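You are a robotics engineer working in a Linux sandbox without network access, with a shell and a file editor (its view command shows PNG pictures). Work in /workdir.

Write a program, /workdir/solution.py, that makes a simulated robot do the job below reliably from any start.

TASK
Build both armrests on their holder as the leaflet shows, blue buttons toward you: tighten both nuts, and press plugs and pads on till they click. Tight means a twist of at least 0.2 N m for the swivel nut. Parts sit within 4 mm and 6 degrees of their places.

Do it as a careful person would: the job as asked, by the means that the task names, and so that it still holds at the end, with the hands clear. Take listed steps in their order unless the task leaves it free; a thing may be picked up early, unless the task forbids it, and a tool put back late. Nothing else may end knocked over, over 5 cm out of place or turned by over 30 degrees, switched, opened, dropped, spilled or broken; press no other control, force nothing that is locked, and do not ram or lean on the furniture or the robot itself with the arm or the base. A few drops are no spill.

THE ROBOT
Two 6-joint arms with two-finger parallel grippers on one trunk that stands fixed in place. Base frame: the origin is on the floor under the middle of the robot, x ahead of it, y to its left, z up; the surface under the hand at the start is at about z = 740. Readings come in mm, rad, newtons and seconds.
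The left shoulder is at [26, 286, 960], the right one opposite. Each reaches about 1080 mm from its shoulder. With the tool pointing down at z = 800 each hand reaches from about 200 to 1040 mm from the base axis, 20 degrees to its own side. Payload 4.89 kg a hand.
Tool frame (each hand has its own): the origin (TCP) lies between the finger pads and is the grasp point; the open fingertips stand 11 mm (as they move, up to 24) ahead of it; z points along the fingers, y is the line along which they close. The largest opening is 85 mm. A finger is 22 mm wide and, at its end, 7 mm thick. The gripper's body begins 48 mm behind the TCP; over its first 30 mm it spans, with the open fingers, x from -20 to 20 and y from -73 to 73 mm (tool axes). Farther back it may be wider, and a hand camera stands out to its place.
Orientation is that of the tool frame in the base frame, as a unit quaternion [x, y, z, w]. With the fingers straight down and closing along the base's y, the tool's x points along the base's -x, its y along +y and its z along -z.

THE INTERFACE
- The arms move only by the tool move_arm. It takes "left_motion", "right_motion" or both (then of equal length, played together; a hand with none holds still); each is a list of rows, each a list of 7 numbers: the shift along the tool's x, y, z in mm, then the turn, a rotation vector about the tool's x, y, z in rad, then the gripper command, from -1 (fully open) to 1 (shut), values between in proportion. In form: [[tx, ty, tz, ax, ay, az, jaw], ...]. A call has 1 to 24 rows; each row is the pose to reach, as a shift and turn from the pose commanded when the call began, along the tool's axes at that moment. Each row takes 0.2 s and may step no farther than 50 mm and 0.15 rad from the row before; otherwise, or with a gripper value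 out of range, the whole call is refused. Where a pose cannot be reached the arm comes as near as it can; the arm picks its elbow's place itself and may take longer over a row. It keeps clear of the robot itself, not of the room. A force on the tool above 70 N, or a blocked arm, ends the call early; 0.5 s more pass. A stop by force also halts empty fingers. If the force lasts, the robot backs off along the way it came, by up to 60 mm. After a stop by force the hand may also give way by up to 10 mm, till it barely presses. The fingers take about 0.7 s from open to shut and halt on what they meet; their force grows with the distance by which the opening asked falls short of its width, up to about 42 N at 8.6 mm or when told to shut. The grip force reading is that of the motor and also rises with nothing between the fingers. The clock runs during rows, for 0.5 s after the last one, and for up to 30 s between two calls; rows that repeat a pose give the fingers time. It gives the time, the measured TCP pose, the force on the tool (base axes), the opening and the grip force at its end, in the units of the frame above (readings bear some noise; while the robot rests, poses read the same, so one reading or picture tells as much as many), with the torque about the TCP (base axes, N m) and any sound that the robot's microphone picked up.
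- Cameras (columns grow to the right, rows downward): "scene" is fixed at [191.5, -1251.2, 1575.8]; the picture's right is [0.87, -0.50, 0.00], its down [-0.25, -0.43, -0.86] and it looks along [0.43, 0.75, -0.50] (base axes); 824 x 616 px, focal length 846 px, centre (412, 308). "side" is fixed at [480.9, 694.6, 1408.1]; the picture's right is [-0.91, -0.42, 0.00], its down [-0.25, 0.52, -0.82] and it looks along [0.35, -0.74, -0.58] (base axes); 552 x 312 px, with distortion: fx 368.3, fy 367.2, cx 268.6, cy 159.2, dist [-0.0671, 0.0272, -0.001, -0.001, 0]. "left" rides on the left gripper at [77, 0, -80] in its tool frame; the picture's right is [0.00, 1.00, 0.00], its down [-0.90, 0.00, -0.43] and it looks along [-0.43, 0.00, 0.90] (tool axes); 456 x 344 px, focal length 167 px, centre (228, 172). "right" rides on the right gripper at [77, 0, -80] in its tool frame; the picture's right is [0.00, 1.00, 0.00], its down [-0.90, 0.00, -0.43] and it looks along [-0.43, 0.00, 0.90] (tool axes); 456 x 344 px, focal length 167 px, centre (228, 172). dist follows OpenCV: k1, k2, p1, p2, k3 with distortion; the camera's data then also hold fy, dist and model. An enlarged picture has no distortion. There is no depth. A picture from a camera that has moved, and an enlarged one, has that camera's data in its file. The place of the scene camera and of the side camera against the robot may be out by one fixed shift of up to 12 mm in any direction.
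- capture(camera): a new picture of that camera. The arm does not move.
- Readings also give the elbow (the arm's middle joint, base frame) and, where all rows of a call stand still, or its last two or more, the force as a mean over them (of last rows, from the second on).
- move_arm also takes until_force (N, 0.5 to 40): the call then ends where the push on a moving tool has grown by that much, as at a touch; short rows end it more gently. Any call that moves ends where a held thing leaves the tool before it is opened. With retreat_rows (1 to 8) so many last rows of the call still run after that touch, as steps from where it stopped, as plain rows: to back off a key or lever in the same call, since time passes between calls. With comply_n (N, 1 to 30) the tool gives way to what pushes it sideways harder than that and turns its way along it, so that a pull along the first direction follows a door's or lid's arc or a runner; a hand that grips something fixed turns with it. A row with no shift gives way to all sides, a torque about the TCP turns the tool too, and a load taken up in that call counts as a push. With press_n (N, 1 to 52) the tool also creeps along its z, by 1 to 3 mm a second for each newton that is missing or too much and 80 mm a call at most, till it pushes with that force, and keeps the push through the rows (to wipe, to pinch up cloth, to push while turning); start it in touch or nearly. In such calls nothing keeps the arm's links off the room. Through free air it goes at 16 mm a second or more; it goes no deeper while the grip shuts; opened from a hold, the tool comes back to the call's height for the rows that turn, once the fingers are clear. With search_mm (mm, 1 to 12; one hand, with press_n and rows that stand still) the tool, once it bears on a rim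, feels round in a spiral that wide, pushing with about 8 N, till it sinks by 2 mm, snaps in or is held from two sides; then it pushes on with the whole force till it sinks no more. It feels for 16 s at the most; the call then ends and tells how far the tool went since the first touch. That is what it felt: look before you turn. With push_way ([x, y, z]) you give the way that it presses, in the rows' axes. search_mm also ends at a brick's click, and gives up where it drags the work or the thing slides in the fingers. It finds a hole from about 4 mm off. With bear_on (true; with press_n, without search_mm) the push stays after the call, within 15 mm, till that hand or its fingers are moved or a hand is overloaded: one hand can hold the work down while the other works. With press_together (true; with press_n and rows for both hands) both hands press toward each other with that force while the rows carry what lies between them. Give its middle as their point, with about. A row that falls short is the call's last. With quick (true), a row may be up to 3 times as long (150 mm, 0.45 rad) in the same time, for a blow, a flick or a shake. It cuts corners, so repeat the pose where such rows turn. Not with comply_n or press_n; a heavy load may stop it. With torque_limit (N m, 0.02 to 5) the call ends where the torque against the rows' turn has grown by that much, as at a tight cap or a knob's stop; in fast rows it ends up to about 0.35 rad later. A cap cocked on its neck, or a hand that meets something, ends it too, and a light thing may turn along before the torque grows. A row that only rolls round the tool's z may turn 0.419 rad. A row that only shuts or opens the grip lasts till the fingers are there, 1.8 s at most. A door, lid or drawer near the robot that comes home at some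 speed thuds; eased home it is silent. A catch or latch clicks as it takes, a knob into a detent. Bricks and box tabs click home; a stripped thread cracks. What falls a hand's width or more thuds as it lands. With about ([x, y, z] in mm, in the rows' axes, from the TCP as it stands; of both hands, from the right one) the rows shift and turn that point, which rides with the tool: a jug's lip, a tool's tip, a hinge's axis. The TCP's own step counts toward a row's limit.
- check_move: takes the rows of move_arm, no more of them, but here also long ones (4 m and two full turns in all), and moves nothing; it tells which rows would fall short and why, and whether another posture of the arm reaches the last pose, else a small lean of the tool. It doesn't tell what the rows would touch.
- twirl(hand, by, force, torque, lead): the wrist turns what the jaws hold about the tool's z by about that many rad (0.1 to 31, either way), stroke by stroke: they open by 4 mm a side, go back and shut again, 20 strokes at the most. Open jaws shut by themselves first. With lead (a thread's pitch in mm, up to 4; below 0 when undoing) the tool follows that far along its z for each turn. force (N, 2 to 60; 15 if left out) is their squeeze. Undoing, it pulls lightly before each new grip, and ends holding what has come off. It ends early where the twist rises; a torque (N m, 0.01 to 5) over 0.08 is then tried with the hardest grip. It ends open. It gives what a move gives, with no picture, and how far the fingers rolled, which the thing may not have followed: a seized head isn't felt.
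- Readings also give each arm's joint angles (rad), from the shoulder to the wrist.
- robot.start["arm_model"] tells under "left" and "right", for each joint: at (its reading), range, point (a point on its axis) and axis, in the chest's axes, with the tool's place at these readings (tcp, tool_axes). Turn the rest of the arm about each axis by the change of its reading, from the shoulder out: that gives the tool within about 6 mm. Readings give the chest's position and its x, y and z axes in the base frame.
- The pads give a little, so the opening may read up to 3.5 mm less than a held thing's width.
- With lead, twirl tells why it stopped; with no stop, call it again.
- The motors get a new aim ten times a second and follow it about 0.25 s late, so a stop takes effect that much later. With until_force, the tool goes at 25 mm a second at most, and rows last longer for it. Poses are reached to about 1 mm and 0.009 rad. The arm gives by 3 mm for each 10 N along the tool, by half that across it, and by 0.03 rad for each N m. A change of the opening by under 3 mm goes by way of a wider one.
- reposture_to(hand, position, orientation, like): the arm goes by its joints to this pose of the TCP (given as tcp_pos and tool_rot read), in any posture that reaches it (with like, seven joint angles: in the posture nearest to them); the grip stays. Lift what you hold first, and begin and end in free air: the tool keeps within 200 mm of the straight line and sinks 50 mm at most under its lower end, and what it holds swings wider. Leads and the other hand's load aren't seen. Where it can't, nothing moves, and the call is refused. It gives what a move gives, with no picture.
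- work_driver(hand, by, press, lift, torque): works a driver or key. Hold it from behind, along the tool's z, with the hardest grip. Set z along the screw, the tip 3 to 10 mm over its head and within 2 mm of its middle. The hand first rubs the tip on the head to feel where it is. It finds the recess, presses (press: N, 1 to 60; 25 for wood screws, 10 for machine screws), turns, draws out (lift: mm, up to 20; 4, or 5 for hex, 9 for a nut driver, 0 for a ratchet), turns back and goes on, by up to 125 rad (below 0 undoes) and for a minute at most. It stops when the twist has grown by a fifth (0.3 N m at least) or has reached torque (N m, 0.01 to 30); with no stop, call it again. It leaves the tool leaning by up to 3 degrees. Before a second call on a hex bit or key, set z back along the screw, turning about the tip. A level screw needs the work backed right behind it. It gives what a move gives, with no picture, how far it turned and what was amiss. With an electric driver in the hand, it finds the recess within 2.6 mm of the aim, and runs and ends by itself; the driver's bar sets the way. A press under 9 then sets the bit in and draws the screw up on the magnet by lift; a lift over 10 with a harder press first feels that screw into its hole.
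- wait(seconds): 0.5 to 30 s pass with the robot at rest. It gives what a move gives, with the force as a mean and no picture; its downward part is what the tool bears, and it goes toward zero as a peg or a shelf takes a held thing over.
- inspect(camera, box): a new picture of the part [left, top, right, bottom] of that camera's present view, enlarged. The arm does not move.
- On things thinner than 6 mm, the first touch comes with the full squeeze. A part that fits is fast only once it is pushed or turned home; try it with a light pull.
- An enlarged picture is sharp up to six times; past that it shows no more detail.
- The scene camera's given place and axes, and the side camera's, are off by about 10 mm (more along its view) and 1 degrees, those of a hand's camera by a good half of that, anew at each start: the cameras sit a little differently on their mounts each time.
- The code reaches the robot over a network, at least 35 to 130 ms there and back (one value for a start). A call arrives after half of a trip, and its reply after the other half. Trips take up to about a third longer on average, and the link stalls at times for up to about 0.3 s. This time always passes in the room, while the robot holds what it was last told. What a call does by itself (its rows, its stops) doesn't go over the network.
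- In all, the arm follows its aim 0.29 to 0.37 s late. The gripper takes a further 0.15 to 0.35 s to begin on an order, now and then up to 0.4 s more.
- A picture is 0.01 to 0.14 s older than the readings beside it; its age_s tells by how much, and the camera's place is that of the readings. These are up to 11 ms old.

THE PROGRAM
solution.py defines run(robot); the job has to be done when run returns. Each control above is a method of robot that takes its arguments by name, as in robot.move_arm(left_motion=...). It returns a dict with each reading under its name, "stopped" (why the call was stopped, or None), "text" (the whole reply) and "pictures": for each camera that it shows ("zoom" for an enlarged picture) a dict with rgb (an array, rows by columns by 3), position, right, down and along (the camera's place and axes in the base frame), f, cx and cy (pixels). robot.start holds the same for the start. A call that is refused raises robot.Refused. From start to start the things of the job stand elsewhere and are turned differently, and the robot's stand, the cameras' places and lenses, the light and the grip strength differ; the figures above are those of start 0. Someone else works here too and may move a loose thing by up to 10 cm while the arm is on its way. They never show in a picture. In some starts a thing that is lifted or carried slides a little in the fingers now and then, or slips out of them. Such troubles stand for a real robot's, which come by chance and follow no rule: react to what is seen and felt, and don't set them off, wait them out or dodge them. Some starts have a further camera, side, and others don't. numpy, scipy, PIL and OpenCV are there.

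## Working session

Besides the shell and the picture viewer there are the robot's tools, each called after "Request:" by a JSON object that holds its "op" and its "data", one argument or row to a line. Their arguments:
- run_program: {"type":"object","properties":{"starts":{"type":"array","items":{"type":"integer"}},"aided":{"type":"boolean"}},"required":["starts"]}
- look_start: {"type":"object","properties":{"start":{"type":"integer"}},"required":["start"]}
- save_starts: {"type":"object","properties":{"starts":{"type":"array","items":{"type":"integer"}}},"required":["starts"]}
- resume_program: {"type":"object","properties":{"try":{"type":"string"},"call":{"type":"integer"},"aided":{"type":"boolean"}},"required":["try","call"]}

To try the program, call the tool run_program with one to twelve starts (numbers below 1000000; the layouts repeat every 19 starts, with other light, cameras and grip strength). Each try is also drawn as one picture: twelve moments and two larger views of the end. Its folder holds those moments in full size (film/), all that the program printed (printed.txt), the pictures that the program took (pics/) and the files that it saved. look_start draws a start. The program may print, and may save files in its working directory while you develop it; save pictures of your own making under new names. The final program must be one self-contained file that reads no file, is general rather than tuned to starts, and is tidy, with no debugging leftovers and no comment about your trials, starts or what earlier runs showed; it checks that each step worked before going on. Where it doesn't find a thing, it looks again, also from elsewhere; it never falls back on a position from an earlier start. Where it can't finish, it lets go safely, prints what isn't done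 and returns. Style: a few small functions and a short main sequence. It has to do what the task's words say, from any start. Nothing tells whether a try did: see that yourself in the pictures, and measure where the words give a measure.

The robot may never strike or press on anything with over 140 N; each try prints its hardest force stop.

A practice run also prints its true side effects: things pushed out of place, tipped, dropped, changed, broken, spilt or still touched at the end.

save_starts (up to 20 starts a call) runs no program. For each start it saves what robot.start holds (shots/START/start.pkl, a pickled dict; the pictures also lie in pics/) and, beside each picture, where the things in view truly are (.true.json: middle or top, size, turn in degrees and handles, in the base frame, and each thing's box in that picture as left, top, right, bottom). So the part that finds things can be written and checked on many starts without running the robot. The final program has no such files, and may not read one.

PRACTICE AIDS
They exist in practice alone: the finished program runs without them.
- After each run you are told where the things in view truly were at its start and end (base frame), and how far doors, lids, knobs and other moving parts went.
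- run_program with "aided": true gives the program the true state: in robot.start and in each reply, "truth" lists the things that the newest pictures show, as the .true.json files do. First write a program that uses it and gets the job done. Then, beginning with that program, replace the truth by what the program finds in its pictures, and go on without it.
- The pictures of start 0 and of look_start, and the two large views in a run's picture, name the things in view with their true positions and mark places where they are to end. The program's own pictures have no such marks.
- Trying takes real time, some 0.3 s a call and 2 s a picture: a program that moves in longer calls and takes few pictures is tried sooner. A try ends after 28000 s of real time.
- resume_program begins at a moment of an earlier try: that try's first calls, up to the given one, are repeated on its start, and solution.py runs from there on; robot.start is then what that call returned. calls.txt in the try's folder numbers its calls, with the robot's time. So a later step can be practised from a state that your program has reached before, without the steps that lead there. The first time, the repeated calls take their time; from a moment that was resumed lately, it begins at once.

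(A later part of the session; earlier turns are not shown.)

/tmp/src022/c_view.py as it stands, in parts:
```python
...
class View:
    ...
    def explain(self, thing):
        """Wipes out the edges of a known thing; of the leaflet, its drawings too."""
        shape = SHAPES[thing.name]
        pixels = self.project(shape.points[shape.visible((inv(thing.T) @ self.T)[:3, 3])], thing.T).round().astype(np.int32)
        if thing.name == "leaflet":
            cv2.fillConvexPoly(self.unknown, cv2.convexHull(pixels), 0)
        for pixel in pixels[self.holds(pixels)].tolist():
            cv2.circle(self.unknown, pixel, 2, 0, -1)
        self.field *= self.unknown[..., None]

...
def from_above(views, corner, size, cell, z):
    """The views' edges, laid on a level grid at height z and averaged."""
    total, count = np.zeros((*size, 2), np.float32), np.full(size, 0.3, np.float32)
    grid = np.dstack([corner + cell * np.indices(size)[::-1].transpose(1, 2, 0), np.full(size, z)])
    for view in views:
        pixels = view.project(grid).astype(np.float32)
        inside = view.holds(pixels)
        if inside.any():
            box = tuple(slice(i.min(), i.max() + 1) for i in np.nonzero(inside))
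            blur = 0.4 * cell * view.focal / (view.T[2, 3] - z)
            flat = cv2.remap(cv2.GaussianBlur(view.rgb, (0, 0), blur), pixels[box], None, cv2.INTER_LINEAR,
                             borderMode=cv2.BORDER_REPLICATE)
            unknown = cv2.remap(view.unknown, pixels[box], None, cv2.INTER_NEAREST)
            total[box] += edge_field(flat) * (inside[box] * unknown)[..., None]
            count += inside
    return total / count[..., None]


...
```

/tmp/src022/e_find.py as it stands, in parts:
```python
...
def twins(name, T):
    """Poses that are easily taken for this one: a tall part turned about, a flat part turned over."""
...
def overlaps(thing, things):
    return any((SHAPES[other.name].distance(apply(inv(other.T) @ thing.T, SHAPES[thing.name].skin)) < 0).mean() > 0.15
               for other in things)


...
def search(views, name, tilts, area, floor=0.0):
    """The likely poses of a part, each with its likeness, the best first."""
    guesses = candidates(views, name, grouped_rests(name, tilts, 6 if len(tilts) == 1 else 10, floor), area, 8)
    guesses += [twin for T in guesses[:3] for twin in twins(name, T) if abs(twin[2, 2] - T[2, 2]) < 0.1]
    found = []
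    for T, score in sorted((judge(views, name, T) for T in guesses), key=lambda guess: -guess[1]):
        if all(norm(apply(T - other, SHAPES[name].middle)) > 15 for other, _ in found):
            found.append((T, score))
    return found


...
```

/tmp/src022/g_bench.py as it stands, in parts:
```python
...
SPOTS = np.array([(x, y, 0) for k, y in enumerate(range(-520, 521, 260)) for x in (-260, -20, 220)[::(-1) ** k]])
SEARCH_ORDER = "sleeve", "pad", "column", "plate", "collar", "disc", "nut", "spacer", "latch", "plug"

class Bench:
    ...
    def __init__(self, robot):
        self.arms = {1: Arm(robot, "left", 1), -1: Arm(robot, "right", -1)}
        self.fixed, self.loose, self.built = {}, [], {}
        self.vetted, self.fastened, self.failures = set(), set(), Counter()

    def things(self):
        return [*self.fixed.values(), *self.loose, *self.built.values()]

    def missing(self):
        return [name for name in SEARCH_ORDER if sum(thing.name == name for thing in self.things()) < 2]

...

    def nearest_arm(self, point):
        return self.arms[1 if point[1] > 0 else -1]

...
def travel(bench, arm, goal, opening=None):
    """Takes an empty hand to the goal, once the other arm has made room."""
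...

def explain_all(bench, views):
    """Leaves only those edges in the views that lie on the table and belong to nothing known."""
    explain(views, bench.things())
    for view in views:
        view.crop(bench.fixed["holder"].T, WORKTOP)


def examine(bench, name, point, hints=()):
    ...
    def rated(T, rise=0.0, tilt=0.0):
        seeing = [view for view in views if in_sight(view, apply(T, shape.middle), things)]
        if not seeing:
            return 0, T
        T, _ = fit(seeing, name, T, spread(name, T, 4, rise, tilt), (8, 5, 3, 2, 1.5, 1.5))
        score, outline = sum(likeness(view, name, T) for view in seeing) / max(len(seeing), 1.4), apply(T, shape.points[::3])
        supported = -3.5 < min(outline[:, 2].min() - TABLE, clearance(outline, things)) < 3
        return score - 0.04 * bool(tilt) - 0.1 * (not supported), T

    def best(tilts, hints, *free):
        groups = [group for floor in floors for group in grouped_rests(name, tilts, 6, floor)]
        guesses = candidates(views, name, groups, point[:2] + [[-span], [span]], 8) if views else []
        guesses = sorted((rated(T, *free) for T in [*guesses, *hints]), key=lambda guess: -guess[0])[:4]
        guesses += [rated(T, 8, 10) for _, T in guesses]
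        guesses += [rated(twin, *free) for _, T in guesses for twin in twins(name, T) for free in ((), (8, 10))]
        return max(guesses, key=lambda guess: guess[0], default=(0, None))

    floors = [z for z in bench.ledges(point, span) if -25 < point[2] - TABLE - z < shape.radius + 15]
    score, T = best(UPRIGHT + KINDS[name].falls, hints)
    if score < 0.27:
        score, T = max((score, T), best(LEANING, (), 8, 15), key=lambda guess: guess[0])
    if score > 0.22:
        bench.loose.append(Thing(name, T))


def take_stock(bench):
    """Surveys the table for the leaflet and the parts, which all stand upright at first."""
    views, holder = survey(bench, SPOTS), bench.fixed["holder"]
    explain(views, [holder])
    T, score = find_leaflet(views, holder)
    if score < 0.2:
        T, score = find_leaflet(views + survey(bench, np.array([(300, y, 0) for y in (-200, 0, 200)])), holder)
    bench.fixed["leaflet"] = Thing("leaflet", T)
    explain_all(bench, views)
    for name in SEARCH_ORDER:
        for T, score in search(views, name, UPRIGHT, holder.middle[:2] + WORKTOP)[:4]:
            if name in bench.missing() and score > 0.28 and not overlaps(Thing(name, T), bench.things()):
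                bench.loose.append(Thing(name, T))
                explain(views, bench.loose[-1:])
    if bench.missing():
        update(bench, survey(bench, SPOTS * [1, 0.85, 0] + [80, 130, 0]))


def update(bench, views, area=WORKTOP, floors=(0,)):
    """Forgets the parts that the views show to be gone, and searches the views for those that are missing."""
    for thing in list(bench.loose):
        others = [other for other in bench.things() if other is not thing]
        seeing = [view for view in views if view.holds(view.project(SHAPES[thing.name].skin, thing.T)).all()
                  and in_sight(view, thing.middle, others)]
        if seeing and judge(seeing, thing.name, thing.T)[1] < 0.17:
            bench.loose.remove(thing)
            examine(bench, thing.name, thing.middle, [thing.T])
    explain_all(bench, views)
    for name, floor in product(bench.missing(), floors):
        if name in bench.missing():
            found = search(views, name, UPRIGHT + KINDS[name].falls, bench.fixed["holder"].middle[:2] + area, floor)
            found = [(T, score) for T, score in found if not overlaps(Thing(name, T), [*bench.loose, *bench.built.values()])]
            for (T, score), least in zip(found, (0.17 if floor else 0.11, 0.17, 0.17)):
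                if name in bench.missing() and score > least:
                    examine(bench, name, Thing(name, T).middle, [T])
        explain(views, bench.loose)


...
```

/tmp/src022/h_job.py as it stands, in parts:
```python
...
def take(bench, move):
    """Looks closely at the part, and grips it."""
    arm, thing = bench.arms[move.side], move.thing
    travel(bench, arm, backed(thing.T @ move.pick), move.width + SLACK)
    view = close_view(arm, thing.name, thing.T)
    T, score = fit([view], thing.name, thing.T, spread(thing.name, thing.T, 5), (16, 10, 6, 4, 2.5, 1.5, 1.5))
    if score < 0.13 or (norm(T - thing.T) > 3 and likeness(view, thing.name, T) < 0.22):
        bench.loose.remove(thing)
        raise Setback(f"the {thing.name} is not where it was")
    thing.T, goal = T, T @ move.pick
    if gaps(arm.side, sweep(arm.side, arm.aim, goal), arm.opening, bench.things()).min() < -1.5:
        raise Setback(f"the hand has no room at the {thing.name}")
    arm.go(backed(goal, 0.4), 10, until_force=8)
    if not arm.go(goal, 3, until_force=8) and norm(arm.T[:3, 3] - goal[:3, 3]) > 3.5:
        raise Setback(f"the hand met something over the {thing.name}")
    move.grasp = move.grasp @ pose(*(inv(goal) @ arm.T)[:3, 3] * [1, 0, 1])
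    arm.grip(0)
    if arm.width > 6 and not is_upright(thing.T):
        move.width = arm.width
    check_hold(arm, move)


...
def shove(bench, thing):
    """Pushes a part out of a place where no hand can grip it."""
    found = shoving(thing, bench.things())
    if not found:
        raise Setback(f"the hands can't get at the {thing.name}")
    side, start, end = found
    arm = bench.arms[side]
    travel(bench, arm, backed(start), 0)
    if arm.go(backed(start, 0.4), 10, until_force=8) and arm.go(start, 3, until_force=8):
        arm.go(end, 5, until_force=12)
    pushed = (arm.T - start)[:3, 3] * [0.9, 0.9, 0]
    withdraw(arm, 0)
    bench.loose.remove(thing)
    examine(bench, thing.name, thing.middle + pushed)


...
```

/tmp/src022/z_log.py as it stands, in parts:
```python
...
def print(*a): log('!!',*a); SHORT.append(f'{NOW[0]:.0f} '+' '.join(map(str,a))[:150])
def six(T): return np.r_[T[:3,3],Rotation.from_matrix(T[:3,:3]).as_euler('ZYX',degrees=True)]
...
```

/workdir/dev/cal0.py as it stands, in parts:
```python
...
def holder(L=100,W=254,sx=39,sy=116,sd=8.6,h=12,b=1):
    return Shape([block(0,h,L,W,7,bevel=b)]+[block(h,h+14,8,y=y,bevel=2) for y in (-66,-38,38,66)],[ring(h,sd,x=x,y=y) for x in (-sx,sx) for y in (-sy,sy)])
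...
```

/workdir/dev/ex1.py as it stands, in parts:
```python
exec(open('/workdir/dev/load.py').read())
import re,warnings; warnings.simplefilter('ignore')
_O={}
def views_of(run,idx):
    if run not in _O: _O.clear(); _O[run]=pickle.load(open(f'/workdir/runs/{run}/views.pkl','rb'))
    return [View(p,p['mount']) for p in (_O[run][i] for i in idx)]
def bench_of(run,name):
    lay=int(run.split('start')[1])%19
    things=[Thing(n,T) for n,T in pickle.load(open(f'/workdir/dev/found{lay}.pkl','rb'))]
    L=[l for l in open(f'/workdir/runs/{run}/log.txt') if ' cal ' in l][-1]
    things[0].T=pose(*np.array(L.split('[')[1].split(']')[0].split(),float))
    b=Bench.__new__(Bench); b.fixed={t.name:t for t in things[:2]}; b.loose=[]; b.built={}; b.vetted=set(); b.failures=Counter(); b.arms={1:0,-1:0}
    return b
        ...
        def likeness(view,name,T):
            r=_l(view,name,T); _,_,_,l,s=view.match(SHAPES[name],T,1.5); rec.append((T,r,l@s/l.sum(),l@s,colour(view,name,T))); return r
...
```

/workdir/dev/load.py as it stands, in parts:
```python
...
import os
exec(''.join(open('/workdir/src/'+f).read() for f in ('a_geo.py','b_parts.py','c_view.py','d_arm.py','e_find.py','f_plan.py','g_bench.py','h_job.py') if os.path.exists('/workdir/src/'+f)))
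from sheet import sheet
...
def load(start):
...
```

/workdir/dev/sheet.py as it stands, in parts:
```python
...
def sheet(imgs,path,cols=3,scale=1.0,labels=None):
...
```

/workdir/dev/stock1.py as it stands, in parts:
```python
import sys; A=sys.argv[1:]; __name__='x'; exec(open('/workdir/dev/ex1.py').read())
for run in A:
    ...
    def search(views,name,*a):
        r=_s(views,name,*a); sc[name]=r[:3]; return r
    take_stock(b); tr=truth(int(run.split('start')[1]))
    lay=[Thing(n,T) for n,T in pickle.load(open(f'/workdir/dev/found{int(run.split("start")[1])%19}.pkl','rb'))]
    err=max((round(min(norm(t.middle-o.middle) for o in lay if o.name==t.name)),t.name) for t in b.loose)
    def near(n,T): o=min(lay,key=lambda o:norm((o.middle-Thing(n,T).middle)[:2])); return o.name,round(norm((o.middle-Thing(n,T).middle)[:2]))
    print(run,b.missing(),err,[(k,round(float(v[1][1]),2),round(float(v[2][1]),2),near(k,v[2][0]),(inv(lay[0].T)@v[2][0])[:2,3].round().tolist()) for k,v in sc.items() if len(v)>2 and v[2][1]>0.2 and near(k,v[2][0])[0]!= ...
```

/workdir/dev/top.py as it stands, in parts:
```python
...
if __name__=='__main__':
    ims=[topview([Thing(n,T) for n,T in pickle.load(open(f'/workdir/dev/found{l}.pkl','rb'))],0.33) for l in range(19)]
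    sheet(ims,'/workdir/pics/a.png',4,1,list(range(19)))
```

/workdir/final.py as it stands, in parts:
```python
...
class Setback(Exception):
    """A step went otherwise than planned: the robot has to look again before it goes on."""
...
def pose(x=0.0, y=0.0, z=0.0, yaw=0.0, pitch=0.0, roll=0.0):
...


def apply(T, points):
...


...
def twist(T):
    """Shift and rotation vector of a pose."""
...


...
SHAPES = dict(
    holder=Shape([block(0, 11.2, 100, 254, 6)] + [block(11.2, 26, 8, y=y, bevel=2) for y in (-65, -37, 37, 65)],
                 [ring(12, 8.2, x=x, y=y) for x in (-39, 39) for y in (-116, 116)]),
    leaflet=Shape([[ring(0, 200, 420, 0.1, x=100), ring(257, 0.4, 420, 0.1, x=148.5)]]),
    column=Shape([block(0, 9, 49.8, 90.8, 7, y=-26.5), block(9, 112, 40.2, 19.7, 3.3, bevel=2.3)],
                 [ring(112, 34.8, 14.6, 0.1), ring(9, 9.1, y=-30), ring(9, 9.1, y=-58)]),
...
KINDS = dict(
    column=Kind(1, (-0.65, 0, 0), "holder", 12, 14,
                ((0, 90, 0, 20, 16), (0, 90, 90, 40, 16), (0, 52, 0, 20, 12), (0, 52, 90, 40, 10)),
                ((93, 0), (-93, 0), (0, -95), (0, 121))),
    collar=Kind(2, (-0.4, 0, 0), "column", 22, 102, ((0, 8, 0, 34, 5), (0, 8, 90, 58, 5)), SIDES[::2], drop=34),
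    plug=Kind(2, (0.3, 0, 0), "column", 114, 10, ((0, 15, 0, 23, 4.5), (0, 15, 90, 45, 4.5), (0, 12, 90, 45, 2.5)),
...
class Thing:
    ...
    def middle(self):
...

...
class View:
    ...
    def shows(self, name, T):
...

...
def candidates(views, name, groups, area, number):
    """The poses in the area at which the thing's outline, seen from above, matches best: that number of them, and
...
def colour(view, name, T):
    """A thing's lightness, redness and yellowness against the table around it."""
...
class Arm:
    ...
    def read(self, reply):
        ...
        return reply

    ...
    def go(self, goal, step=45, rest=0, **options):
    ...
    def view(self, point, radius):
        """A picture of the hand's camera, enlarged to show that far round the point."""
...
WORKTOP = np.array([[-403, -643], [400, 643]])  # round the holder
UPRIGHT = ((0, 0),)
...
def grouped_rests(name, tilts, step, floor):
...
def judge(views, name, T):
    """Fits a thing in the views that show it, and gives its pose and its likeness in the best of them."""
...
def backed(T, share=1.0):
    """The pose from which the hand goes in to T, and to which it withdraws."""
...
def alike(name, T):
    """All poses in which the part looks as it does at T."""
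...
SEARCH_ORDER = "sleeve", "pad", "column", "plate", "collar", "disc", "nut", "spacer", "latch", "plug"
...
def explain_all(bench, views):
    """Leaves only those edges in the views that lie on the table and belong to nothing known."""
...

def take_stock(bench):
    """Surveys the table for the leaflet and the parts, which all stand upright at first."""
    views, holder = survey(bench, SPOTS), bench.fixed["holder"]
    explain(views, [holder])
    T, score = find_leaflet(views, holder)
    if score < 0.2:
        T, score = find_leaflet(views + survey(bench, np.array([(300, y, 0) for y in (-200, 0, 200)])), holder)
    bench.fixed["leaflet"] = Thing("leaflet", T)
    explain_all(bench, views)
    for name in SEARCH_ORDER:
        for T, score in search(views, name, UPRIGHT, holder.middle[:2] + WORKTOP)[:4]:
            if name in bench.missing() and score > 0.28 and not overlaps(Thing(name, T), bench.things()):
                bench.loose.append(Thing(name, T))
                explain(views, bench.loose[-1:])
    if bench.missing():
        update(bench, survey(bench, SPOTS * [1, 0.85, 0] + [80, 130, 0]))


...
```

View /workdir/pics/a.png

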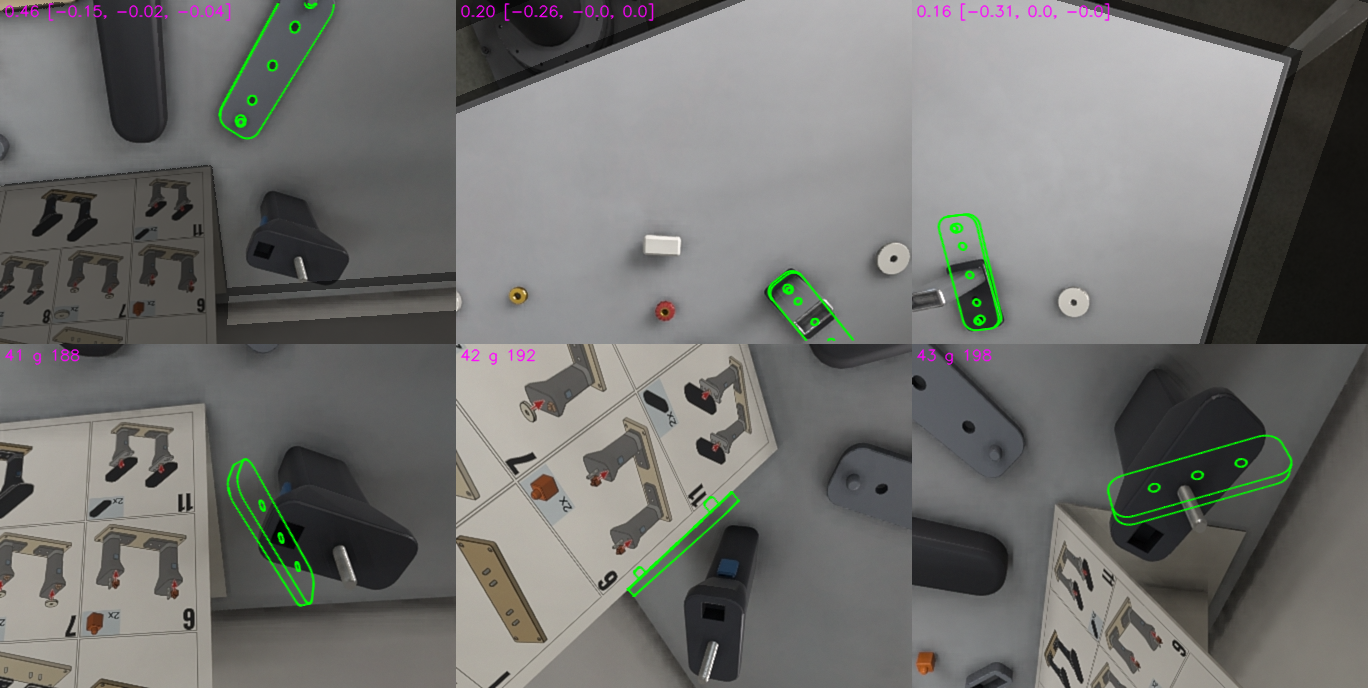

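```bash
cd /workdir; export OMP_NUM_THREADS=1 OPENBLAS_NUM_THREADS=1; cat > dev/stock3.py <<'E'
import sys; A=sys.argv[1:]; __name__='x'; exec(open('/workdir/dev/ex1.py').read())
ims=[];lab=[]
for run,name,k in zip(A[::3],A[1::3],A[2::3]):
    views_of(run,[]); O=_O[run]; idx=[i for i,p in enumerate(O) if p['tag'] in ('take_stock','run') and p['t']>40][:30]
    b=bench_of(run,''); vs=views_of(run,idx)
    lay=[Thing(n,T) for n,T in pickle.load(open(f'/workdir/dev/found{int(run.split("start")[1])%19}.pkl','rb'))]
    b.loose=[t for t in lay[2:] if SEARCH_ORDER.index(t.name)<SEARCH_ORDER.index(name)]; explain_all(b,vs)
    T=sorted((t for t in lay if t.name==name),key=lambda t:t.middle[1])[int(k)].T
    T,s=judge(vs,name,T); print(run,six(T),s)
    for i,v in zip(idx,vs):
        if v.shows(name,T):
            im=(v.rgb*(0.5+0.5*v.unknown[...,None])).astype(np.uint8); ims.append(im); lab.append(f'{i} {likeness(v,name,T):.2f} {colour(v,name,T).round(2).tolist()}')
    for sub in (vs[:15],vs[15:]):
        if sub: print([(Thing(name,T).middle.round().tolist()) for T in candidates(sub,name,grouped_rests(name,UPRIGHT,6,0),b.fixed['holder'].middle[:2]+WORKTOP,14)])
sheet(ims,'/workdir/pics/a.png',3,1,lab)
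E
python dev/stock3.py 022_start207 plate 0 021_start127 plate 1
```

```text
022_start207 [ 897.3 -392.1  739.7  104.7    0.     0. ] 0.42605378092541285
[[868.0, 244.0, 749.0], [901.0, -230.0, 749.0], [872.0, -116.0, 749.0], [555.0, -121.0, 749.0], [858.0, -268.0, 749.0], [778.0, -55.0, 749.0], [868.0, -230.0, 749.0], [896.0, -391.0, 749.0], [901.0, -135.0, 749.0], [702.0, 348.0, 749.0], [693.0, 154.0, 749.0], [716.0, -220.0, 749.0], [872.0, -64.0, 749.0], [683.0, -111.0, 749.0]]
[[868.0, 244.0, 749.0], [825.0, -599.0, 749.0], [550.0, -121.0, 749.0], [901.0, -220.0, 749.0], [716.0, -220.0, 749.0], [707.0, 92.0, 749.0], [778.0, -55.0, 749.0], [702.0, 348.0, 749.0], [626.0, -83.0, 749.0], [896.0, -396.0, 749.0], [730.0, -135.0, 749.0], [598.0, -126.0, 749.0], [645.0, 111.0, 749.0], [588.0, 106.0, 749.0]]
021_start127 [924.2  28.  739.7  52.1   0.    0. ] 0.49326389494829775
[[927.0, 28.0, 749.0], [776.0, 94.0, 749.0], [757.0, -355.0, 749.0], [757.0, -322.0, 749.0], [719.0, 52.0, 749.0], [733.0, 360.0, 749.0], [728.0, -133.0, 749.0], [757.0, 161.0, 749.0], [884.0, -374.0, 749.0], [889.0, 559.0, 749.0], [866.0, -147.0, 749.0], [937.0, -242.0, 749.0], [776.0, 132.0, 749.0], [714.0, 317.0, 749.0]]
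[[875.0, -284.0, 749.0], [927.0, 28.0, 749.0], [776.0, 99.0, 749.0], [937.0, -242.0, 749.0], [757.0, -355.0, 749.0], [884.0, -379.0, 749.0], [728.0, -133.0, 749.0], [776.0, 132.0, 749.0], [757.0, 161.0, 749.0], [719.0, 52.0, 749.0], [771.0, -199.0, 749.0], [894.0, 559.0, 749.0], [823.0, -57.0, 749.0], [866.0, -142.0, 749.0]]
```

View /workdir/pics/a.png

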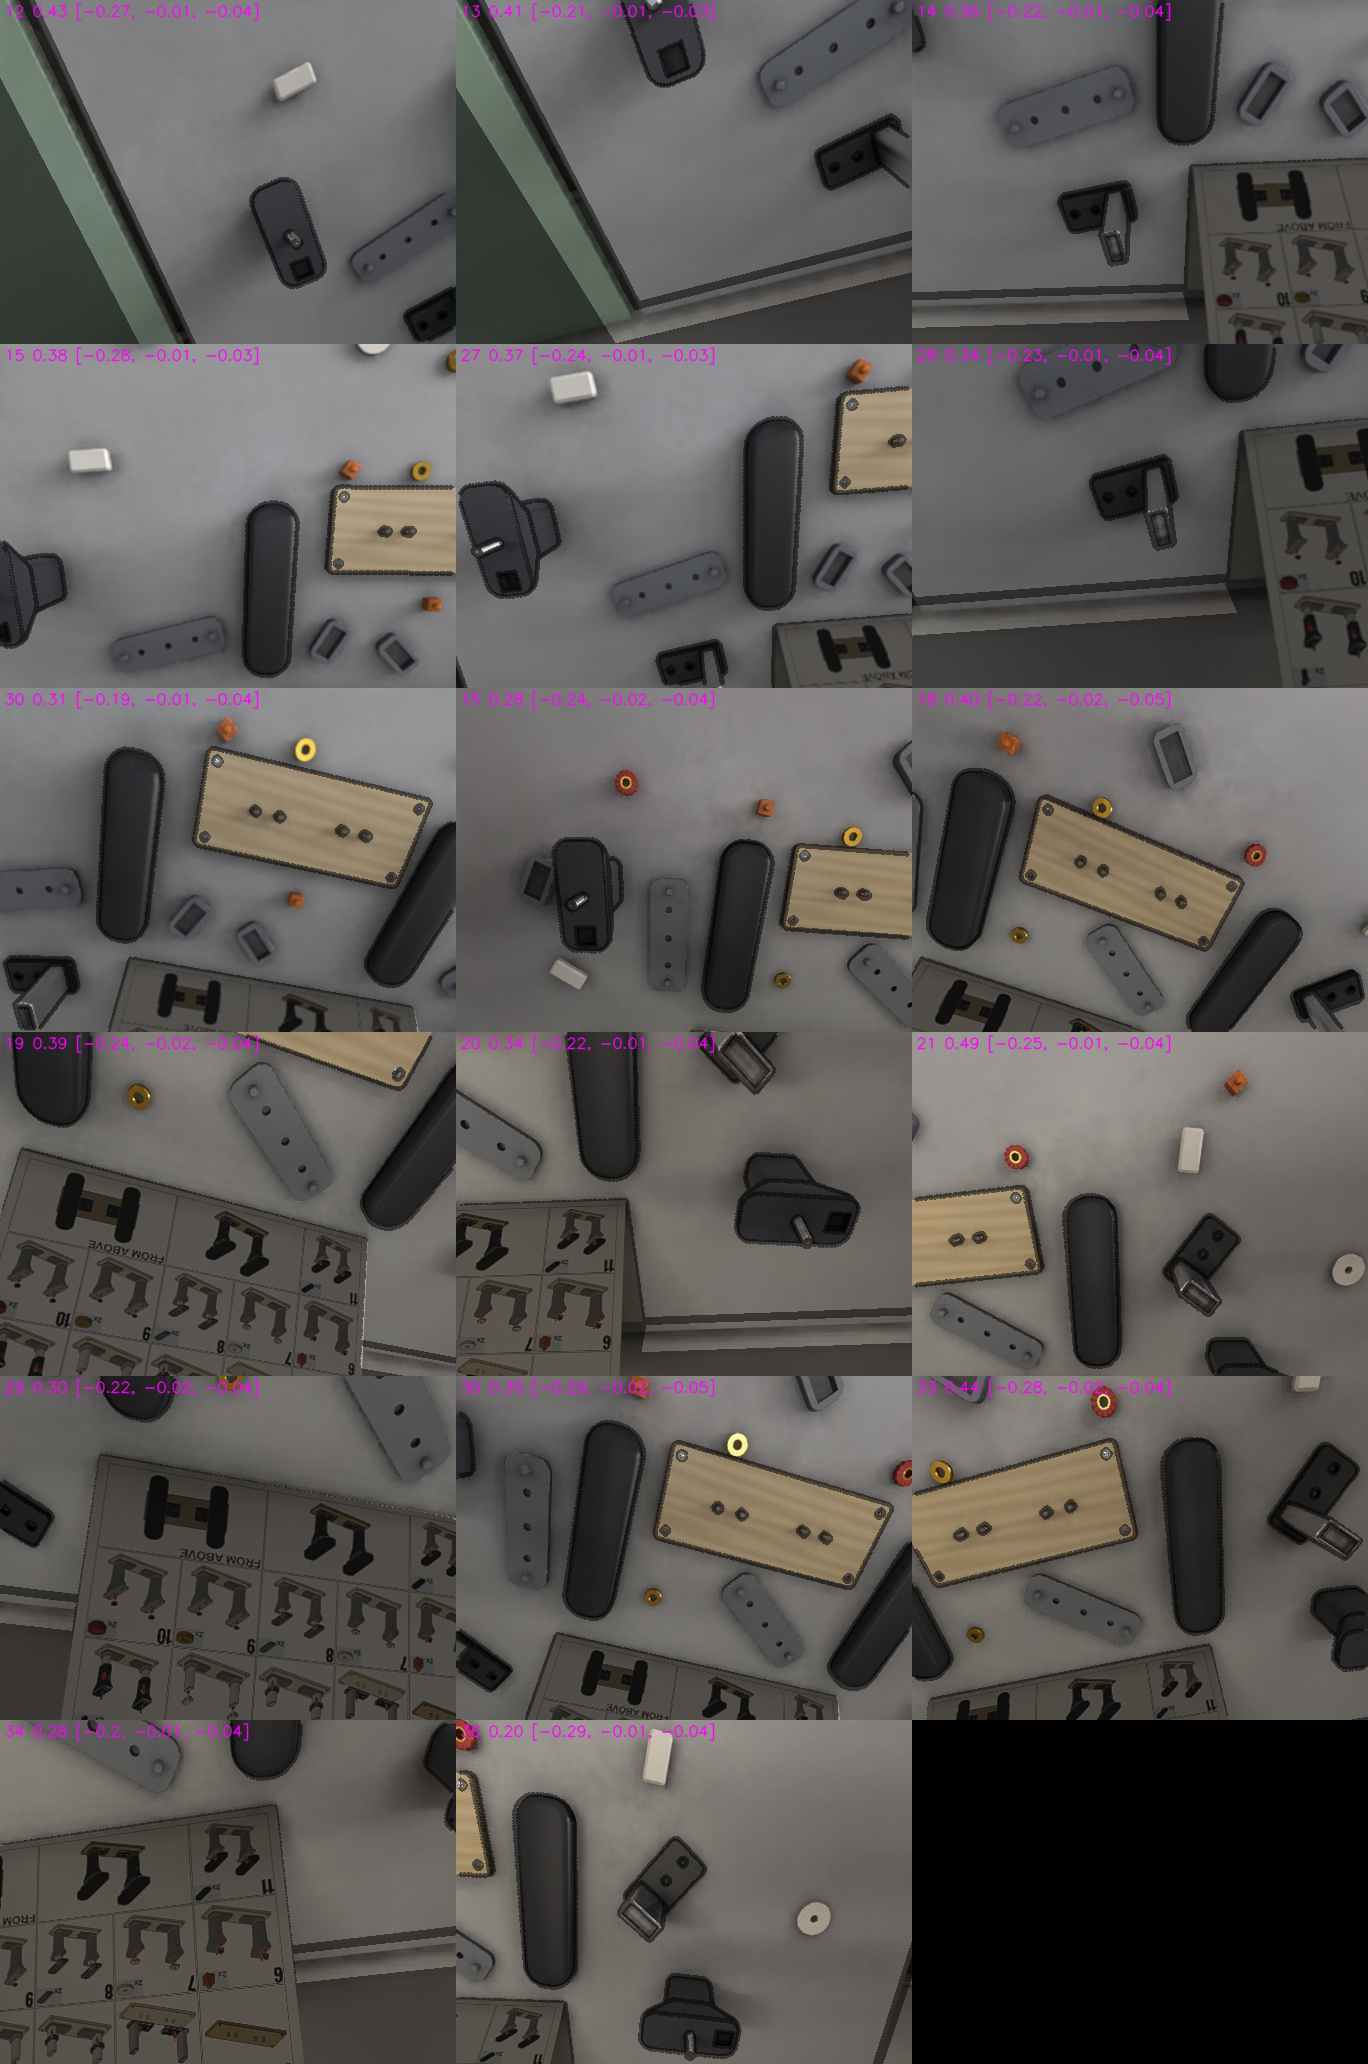

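```bash
cd /workdir; export OMP_NUM_THREADS=1 OPENBLAS_NUM_THREADS=1; python - <<'E'
exec(open('dev/ed.py').read())
sub('c_view.py',("unknown = cv2.remap(view.unknown, pixels[box], None, cv2.INTER_NEAREST)","unknown = cv2.remap(cv2.erode(view.unknown, None, iterations=int(2.5 * blur)), pixels[box], None, cv2.INTER_NEAREST)"))
sub('g_bench.py',('"column", "plate", "collar", "disc", "nut", "spacer", "latch", "plug"','"column", "collar", "disc", "nut", "spacer", "latch", "plug", "plate"'))
E
cat > dev/stock4.py <<'E'
import sys; A=sys.argv[1:]; __name__='x'; exec(open('/workdir/dev/ex1.py').read())
for run in A:
    views_of(run,[]); O=_O[run]; idx=[i for i,p in enumerate(O) if p['tag'] in ('take_stock','run') and p['t']>40][:15]
    b=bench_of(run,''); vs=views_of(run,idx); explain_all(b,vs); out=[]
    lay=[Thing(n,T) for n,T in pickle.load(open(f'/workdir/dev/found{int(run.split("start")[1])%19}.pkl','rb'))]
    for name in SEARCH_ORDER:
        C=[Thing(name,T).middle for T in candidates(vs,name,grouped_rests(name,UPRIGHT,6,0),b.fixed['holder'].middle[:2]+WORKTOP,20)]
        tr=[t for t in lay if t.name==name]
        r=max(next((k for k,c in enumerate(C) if norm(c-t.middle)<14),99) for t in tr)
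        if r>1: out.append((name,r))
        explain(vs,tr)
    print(run,out,flush=True)
E
(python dev/stock4.py $(ls runs | grep "^021\|^022_start20[0-5]") > /tmp/s1.txt 2>&1 &  python dev/stock4.py $(ls runs | grep "^020\|^022_start20[6-9]\|^022_start21") > /tmp/s2.txt 2>&1; wait); cat /tmp/s1.txt /tmp/s2.txt
```

```text
021_start116 []
021_start117 []
021_start119 [('collar', 2)]
021_start122 [('sleeve', 5), ('collar', 2)]
021_start123 [('sleeve', 2), ('collar', 3)]
021_start125 [('sleeve', 99), ('column', 2)]
021_start127 [('collar', 3)]
021_start128 [('sleeve', 99), ('column', 2)]
021_start129 [('collar', 2)]
021_start130 [('collar', 3)]
021_start131 [('sleeve', 4)]
021_start132 [('column', 7)]
022_start200 [('collar', 2), ('nut', 2)]
022_start201 [('sleeve', 13)]
022_start202 [('collar', 2)]
022_start203 []
022_start204 [('sleeve', 99), ('collar', 2)]
022_start205 []
020_start1 [('column', 2)]
020_start13 []
020_start14 [('sleeve', 99), ('collar', 2)]
020_start15 []
020_start17 [('sleeve', 5)]
020_start18 [('column', 10)]
020_start2 []
020_start3 []
020_start4 [('column', 99)]
020_start5 []
020_start6 [('column', 2)]
020_start9 [('collar', 3)]
022_start206 [('collar', 3)]
022_start207 [('sleeve', 5)]
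022_start208 [('column', 5)]
022_start209 [('column', 2)]
022_start210 [('column', 2)]
022_start211 []
```

```bash
cd /workdir; export OMP_NUM_THREADS=1 OPENBLAS_NUM_THREADS=1; python - <<'E'
exec(open('dev/ed.py').read())
sub('g_bench.py',('"sleeve", "pad", "column"','"pad", "sleeve", "column"'),
('''        self.vetted, self.fastened, self.failures = set(), set(), Counter()
''','''        self.vetted, self.fastened, self.failures = set(), set(), Counter()
        self.touched = False
'''),
('''    def nearest_arm(''','''    def tilts(self, name):
        """The ways in which a part may lie: all stand upright till the robot has touched one."""
        return UPRIGHT + KINDS[name].falls * self.touched

    def nearest_arm('''),
("/ max(len(seeing), 1.4), apply","/ max(len(seeing), 2 if tilt else 1.4), apply"),
("best(UPRIGHT + KINDS[name].falls, hints)","best(bench.tilts(name), hints)"),
("if score < 0.27:","if score < 0.27 and bench.touched:"),
("search(views, name, UPRIGHT + KINDS[name].falls, ","search(views, name, bench.tilts(name), "),
('''    """Surveys the table for the leaflet and the parts, which all stand upright at first."""''','''    """Surveys the table for the leaflet and the parts, the plainest first."""'''),
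('''    for name in SEARCH_ORDER:
        for T, score in search(views, name, UPRIGHT, holder.middle[:2] + WORKTOP)[:4]:
            if name in bench.missing() and score > 0.28 and not overlaps(Thing(name, T), bench.things()):
                bench.loose.append(Thing(name, T))
                explain(views, bench.loose[-1:])
''','''    for least in (0.43, 0.28):
        for name in bench.missing():
            for T, score in search(views, name, UPRIGHT, holder.middle[:2] + WORKTOP)[:4]:
                if name in bench.missing() and score > least and not overlaps(Thing(name, T), bench.things()):
                    bench.loose.append(Thing(name, T))
                    explain(views, bench.loose[-1:])
'''))
sub('e_find.py',('''    guesses = candidates(views, name, grouped_rests(name, tilts, 6 if len(tilts) == 1 else 10, floor), area, 8)
    guesses += [twin for T in guesses[:3] for twin in twins(name, T) if abs(twin[2, 2] - T[2, 2]) < 0.1]
    found = []
    for T, score in sorted((judge(views, name, T) for T in guesses), key=lambda guess: -guess[1]):
''','''    guesses = candidates(views, name, grouped_rests(name, tilts, 6 if len(tilts) == 1 else 10, floor), area, 10)
    guesses = sorted((judge(views, name, T) for T in guesses), key=lambda guess: -guess[1])
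    guesses += [judge(views, name, twin) for T, _ in guesses[:4] for twin in twins(name, T) if abs(twin[2, 2] - T[2, 2]) < 0.1]
    found = []
    for T, score in sorted(guesses, key=lambda guess: -guess[1]):
'''))
sub('c_view.py',('''            cv2.fillConvexPoly(self.unknown, cv2.convexHull(pixels), 0)
''','''            cv2.fillConvexPoly(self.unknown, cv2.convexHull(pixels), 0)
            cv2.polylines(self.unknown, [cv2.convexHull(pixels)], True, 0, 11)
'''))
sub('h_job.py',('''    arm.go(backed(goal, 0.4), 10, until_force=8)
    if not arm.go(goal, 3''','''    bench.touched = True
    arm.go(backed(goal, 0.4), 10, until_force=8)
    if not arm.go(goal, 3'''),
('''    if not found:
        raise Setback(f"the hands can't''','''    if not found:
        bench.loose.remove(thing)
        raise Setback(f"the hands can't'''),
('''    travel(bench, arm, backed(start), 0)
''','''    travel(bench, arm, backed(start), 0)
    bench.touched = True
'''))
s=open('dev/ex1.py').read().replace("b.arms={1:0,-1:0}","b.arms={1:0,-1:0}; b.touched=True"); open('dev/ex1.py','w').write(s)
s=open('dev/stock1.py').read()
s=s.replace("sc[name]=r[:3]","sc.setdefault(name,[]).append([round(float(s),2) for _,s in r[:3]])")
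i=s.index("    def near(")
s=s[:i]+'''    ang=max((round(min(np.degrees(abs(twist(inv(T)@o.T)[5])) for o in lay if o.name==t.name and norm(t.middle-o.middle)<30 for T in alike(t.name,t.T))),t.name) for t in b.loose if any(o.name==t.name and norm(t.middle-o.middle)<30 for o in lay) and KINDS[t.name].turns<9)
    print(run,b.missing(),err,ang,{k:v for k,v in sc.items() if len(v)>1 and k not in('plug',)},flush=True)
'''
open('dev/stock1.py','w').write(s)
E
bash mk.sh
(python dev/stock1.py $(ls runs | grep "^021\|^022_start20[0-5]") > /tmp/s1.txt 2>&1 &  python dev/stock1.py $(ls runs | grep "^020\|^022_start20[6-9]\|^022_start21") > /tmp/s2.txt 2>&1; wait); cat /tmp/s1.txt /tmp/s2.txt | cut -c1-220
```

```text
1426 ../final.py
Still running in the background as job /tmp/bash_jobs.1000/41a75308e3f2 (pid 8477).
```

```bash
cat /tmp/s1.txt /tmp/s2.txt | cut -c1-200
```

```text
021_start116 [] (1, 'spacer') (1, 'sleeve') {}
021_start117 [] (1, 'spacer') (1, 'plate') {}
021_start119 [] (3, 'latch') (2, 'plug') {'collar': [[0.48, 0.4, 0.2], [0.4, 0.21, 0.2]], 'plate': [[0.56, 0.38, 0.28], [0.38, 0.28, 0.23]]}
021_start122 [] (2, 'pad') (1, 'plug') {}
021_start123 [] (1, 'spacer') (8, 'latch') {}
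021_start125 [] (1, 'spacer') (1, 'plug') {'sleeve': [[0.52, 0.14, 0.11], [0.4, 0.08, 0.08]]}
021_start127 [] (3, 'nut') (2, 'latch') {'collar': [[0.52, 0.42, 0.21], [0.42, 0.16, 0.14]], 'plate': [[0.5, 0.42, 0.31], [0.42, 0.11, 0.07]]}
  UPDATE
021_start128 ['pad'] (3, 'pad') (3, 'latch') {'pad': [[0.29, 0.25, 0.19], [0.29, 0.25, 0.14]], 'sleeve': [[0.5, 0.19, 0.17], [0.47, 0.19, 0.17]], 'plate': [[0.51, 0.42, 0.08], [0.42, 0.07, 0.07]]}
021_start129 [] (3, 'column') (1, 'plug') {}
021_start130 [] (2, 'nut') (1, 'sleeve') {}
021_start131 [] (1, 'spacer') (3, 'plug') {}
021_start132 [] (2, 'plate') (3, 'column') {'column': [[0.57, 0.3, 0.16], [0.36, 0.16, 0.14]], 'plate': [[0.44, 0.42, 0.3], [0.42, 0.3, 0.23]]}
022_start200 [] (2, 'pad') (2, 'pad') {'pad': [[0.47, 0.41, 0.27], [0.41, 0.27, 0.13]]}
022_start201 [] (2, 'spacer') (1, 'sleeve') {'sleeve': [[0.54, 0.2, 0.08], [0.44, 0.04, 0.02]]}
022_start202 [] (1, 'spacer') (3, 'latch') {}
022_start203 [] (2, 'plate') (5, 'latch') {}
  UPDATE
022_start204 ['sleeve'] (3, 'pad') (3, 'pad') {'pad': [[0.65, 0.32, 0.31], [0.31, 0.08, 0.03]], 'sleeve': [[0.68, 0.22, 0.15], [0.19, 0.08, 0.07]]}
022_start205 [] (1, 'plug') (3, 'latch') {}
020_start1 [] (1, 'spacer') (3, 'latch') {'column': [[0.63, 0.42, 0.2], [0.42, 0.11, 0.02]]}
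020_start13 [] (2, 'sleeve') (3, 'latch') {'collar': [[0.52, 0.42, 0.23], [0.42, 0.16, 0.15]]}
  UPDATE
020_start14 ['sleeve'] (2, 'plug') (7, 'latch') {'sleeve': [[0.61, 0.13, 0.12], [0.18, 0.1, 0.09]]}
020_start15 [] (2, 'column') (2, 'latch') {}
020_start17 [] (1, 'spacer') (4, 'latch') {}
020_start18 [] (2, 'collar') (1, 'sleeve') {'column': [[0.58, 0.28, 0.13], [0.41, 0.13, 0.11]]}
  UPDATE
020_start2 ['plate'] (1, 'spacer') (6, 'latch') {'collar': [[0.49, 0.43, 0.2], [0.43, 0.2, 0.15]], 'plate': [[0.49, 0.27, 0.08], [0.12, 0.08, 0.06]]}
020_start3 [] (2, 'nut') (1, 'latch') {}
  UPDATE
020_start4 ['column'] (1, 'spacer') (1, 'sleeve') {'column': [[0.53, 0.27, 0.17], [0.27, 0.25, 0.21]]}
020_start5 [] (2, 'latch') (1, 'plug') {}
020_start6 [] (1, 'spacer') (2, 'latch') {}
020_start9 [] (1, 'spacer') (7, 'latch') {}
022_start206 [] (1, 'spacer') (4, 'latch') {'plate': [[0.52, 0.42, 0.26], [0.42, 0.21, 0.21]]}
022_start207 [] (1, 'spacer') (4, 'latch') {'collar': [[0.46, 0.41, 0.22], [0.41, 0.16, 0.16]], 'plate': [[0.46, 0.43, 0.24], [0.43, 0.26, 0.24]]}
022_start208 [] (2, 'plug') (3, 'column') {'column': [[0.61, 0.33, 0.29], [0.33, 0.11, 0.11]], 'collar': [[0.46, 0.43, 0.24], [0.43, 0.24, 0.18]], 'plate': [[0.51, 0.38, 0.3], [0.38, 0.2, 0.19]]}
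022_start209 [] (2, 'column') (1, 'latch') {'column': [[0.62, 0.42, 0.35], [0.42, 0.17, 0.05]], 'collar': [[0.5, 0.39, 0.28], [0.39, 0.17, 0.13]]}
022_start210 [] (1, 'spacer') (1, 'collar') {}
022_start211 [] (1, 'spacer') (1, 'sleeve') {'column': [[0.59, 0.42, 0.18], [0.42, 0.18, 0.1]], 'plate': [[0.51, 0.37, 0.28], [0.37, 0.06, 0.06]]}
```

```bash
cd /workdir; export OMP_NUM_THREADS=1 OPENBLAS_NUM_THREADS=1; sed -i 's/\[:30\]/[:15]/' dev/stock3.py; python dev/stock3.py 022_start204 sleeve 0 020_start2 plate 1 020_start4 column 0 | cut -c1-300; python -c "
import cv2; im=cv2.imread('pics/a.png'); print(im.shape)"
```

```text
022_start204 [1104.9 -336.5  739.7 -172.6    0.     0. ] 0.4862648295209461
[[1002.0, 432.0, 821.0], [882.0, -223.0, 821.0], [957.0, 447.0, 821.0], [932.0, 412.0, 821.0], [1012.0, 467.0, 821.0], [852.0, 402.0, 821.0], [582.0, 142.0, 821.0], [877.0, 307.0, 821.0], [572.0, -288.0, 821.0], [622.0, -288.0, 821.0], [777.0, -198.0, 821.0], [772.0, -238.0, 821.0], [717.0, -178.0, 
020_start2 [1025.7  101.3  739.7  171.7    0.     0. ] 0.4922903690941971
[[1024.0, 102.0, 749.0], [844.0, -457.0, 749.0], [991.0, 106.0, 749.0], [820.0, -391.0, 749.0], [953.0, 111.0, 749.0], [853.0, -386.0, 749.0], [654.0, -661.0, 749.0], [1062.0, 97.0, 749.0], [517.0, 192.0, 749.0], [787.0, -452.0, 749.0], [664.0, -732.0, 749.0], [905.0, -433.0, 749.0], [957.0, 69.0, 7
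020_start4 [ 752.3 -541.4  739.7   56.7    0.     0. ] 0.5123942617950471
[[948.0, 284.0, 796.0], [789.0, -565.0, 796.0], [509.0, -252.0, 796.0], [715.0, -518.0, 796.0], [603.0, 177.0, 796.0], [948.0, 233.0, 796.0], [584.0, -80.0, 796.0], [589.0, -131.0, 796.0], [467.0, -280.0, 796.0], [715.0, 321.0, 796.0], [724.0, -285.0, 796.0], [901.0, 289.0, 796.0], [495.0, 139.0, 79
(688, 1368, 3)
```

View /workdir/pics/a.png

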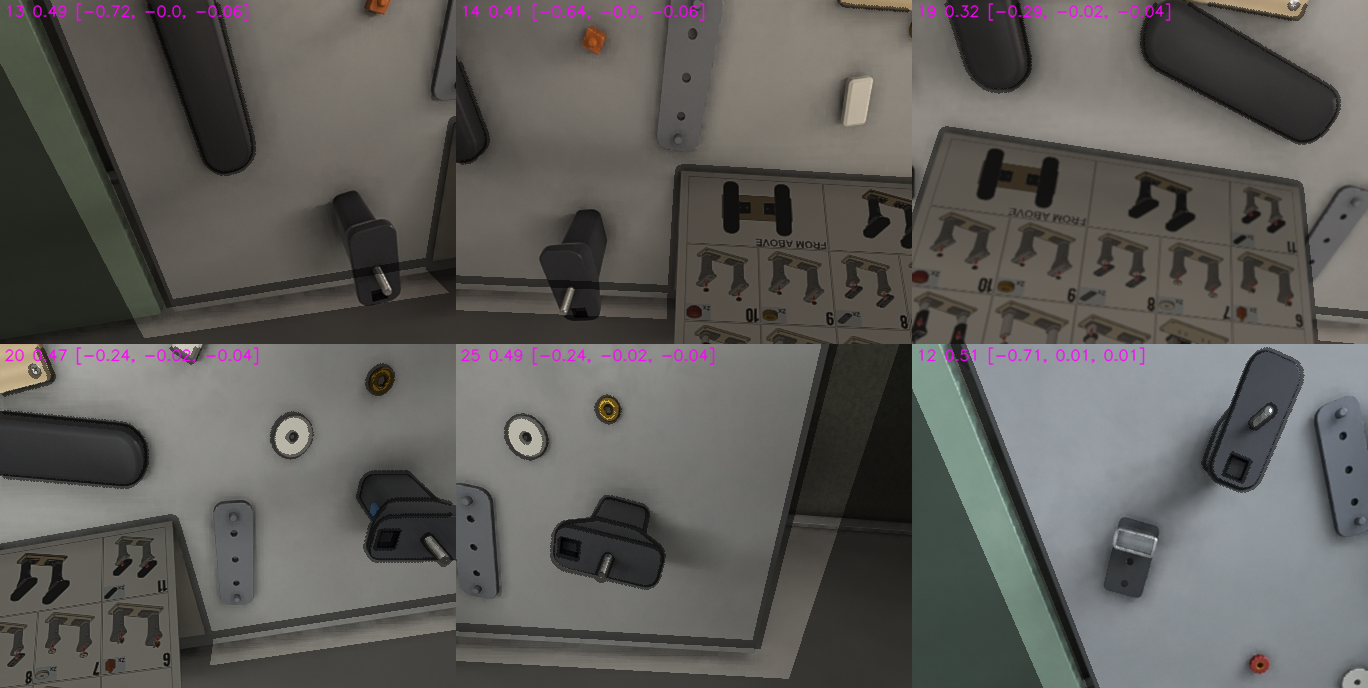

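```bash
cd /workdir; export OMP_NUM_THREADS=1 OPENBLAS_NUM_THREADS=1; python - <<'E'
exec(open('dev/load.py').read())
P=[]
for l in range(19):
    L=[Thing(n,T) for n,T in pickle.load(open(f'dev/found{l}.pkl','rb'))]
    P+=[apply(inv(L[0].T),t.middle)[:2] for t in L[2:]]
print(np.min(P,0),np.max(P,0))
exec(open('dev/ed.py').read())
sub('g_bench.py',('''    explain_all(bench, views)
    for least in''','''    explain(views, [bench.fixed["leaflet"]])
    for least in'''),("UPRIGHT, holder.middle[:2] + WORKTOP)","UPRIGHT, holder.middle[:2] + 0.94 * WORKTOP)"))
sub('e_find.py',('''    guesses += [judge(views, name, twin) for T, _ in guesses[:4] for twin in twins(name, T) if abs(twin[2, 2] - T[2, 2]) < 0.1]
''','''    guesses += [judge(views, name, twin) for T, _ in guesses[:4] for twin in twins(name, T) if abs(twin[2, 2] - T[2, 2]) < 0.1]
    if SHAPES[name].radius > 60:
        guesses += [judge(views, name, pose(*12 * way) @ T) for T, score in guesses[:4] if score < 0.43
                    for way in (*T[:3, :3].T, *-T[:3, :3].T) if abs(way[2]) < 0.1]
'''))
E
bash mk.sh
(timeout 570 python dev/stock1.py 022_start204 020_start14 020_start2 020_start4 021_start128 021_start125 022_start201 022_start207 021_start119 021_start127 > /tmp/s1.txt 2>&1 &  timeout 570 python dev/stock1.py 021_start132 020_start18 022_start208 022_start209 022_start200 021_start123 020_start15 020_start13 022_start211 021_start116 > /tmp/s2.txt 2>&1; wait); cat /tmp/s1.txt /tmp/s2.txt | cut -c1-220
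```

```text
[-280.  -545.3] [341.6 548. ]
1429 ../final.py
022_start204 [] (1, 'spacer') (1, 'latch') {}
020_start14 [] (2, 'sleeve') (1, 'plug') {}
020_start2 [] (1, 'spacer') (6, 'latch') {'collar': [[0.49, 0.42, 0.2], [0.42, 0.2, 0.12]], 'plate': [[0.49, 0.32, 0.18], [0.32, 0.18, 0.14]]}
020_start4 [] (9, 'pad') (1, 'sleeve') {'pad': [[0.6, 0.36, 0.19], [0.36, 0.19, 0.14]], 'column': [[0.53, 0.41, 0.27], [0.41, 0.28, 0.27]]}
021_start128 [] (4, 'pad') (3, 'latch') {'pad': [[0.29, 0.28, 0.16], [0.29, 0.28, 0.16]], 'plate': [[0.51, 0.42, 0.13], [0.42, 0.14, 0.13]]}
021_start125 [] (1, 'spacer') (1, 'plug') {}
022_start201 [] (2, 'spacer') (1, 'sleeve') {}
022_start207 [] (1, 'spacer') (1, 'sleeve') {'collar': [[0.46, 0.41, 0.22], [0.41, 0.16, 0.15]], 'plate': [[0.46, 0.43, 0.17], [0.43, 0.17, 0.14]]}
021_start119 [] (3, 'latch') (2, 'plug') {'collar': [[0.48, 0.4, 0.2], [0.4, 0.21, 0.2]], 'plate': [[0.55, 0.38, 0.15], [0.38, 0.15, 0.15]]}
  UPDATE
021_start127 ['plate'] (3, 'nut') (1, 'pad') {'collar': [[0.52, 0.42, 0.21], [0.42, 0.16, 0.15]], 'plate': [[0.5, 0.17, 0.14], [0.17, 0.14, 0.13]]}
021_start132 [] (2, 'plate') (1, 'sleeve') {'plate': [[0.44, 0.41, 0.16], [0.41, 0.16, 0.14]]}
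020_start18 [] (7, 'pad') (1, 'sleeve') {'pad': [[0.7, 0.42, 0.11], [0.42, 0.05, 0.04]]}
022_start208 [] (4, 'pad') (1, 'sleeve') {'pad': [[0.65, 0.4, 0.05], [0.4, 0.05, 0.04]], 'collar': [[0.46, 0.43, 0.24], [0.43, 0.24, 0.18]], 'plate': [[0.51, 0.38, 0.18], [0.38, 0.18, 0.14]]}
022_start209 [] (2, 'column') (1, 'latch') {'column': [[0.62, 0.42, 0.35], [0.42, 0.17, 0.1]], 'collar': [[0.5, 0.4, 0.28], [0.4, 0.15, 0.11]]}
022_start200 [] (2, 'pad') (2, 'pad') {'pad': [[0.47, 0.41, 0.16], [0.41, 0.27, 0.08]]}
021_start123 [] (1, 'spacer') (8, 'latch') {}
020_start15 [] (2, 'column') (3, 'latch') {}
020_start13 [] (2, 'sleeve') (3, 'latch') {'collar': [[0.52, 0.42, 0.23], [0.42, 0.16, 0.15]]}
022_start211 [] (1, 'spacer') (4, 'latch') {'column': [[0.59, 0.43, 0.22], [0.43, 0.18, 0.1]], 'plate': [[0.51, 0.37, 0.17], [0.37, 0.17, 0.14]]}
021_start116 [] (1, 'spacer') (1, 'sleeve') {}
```

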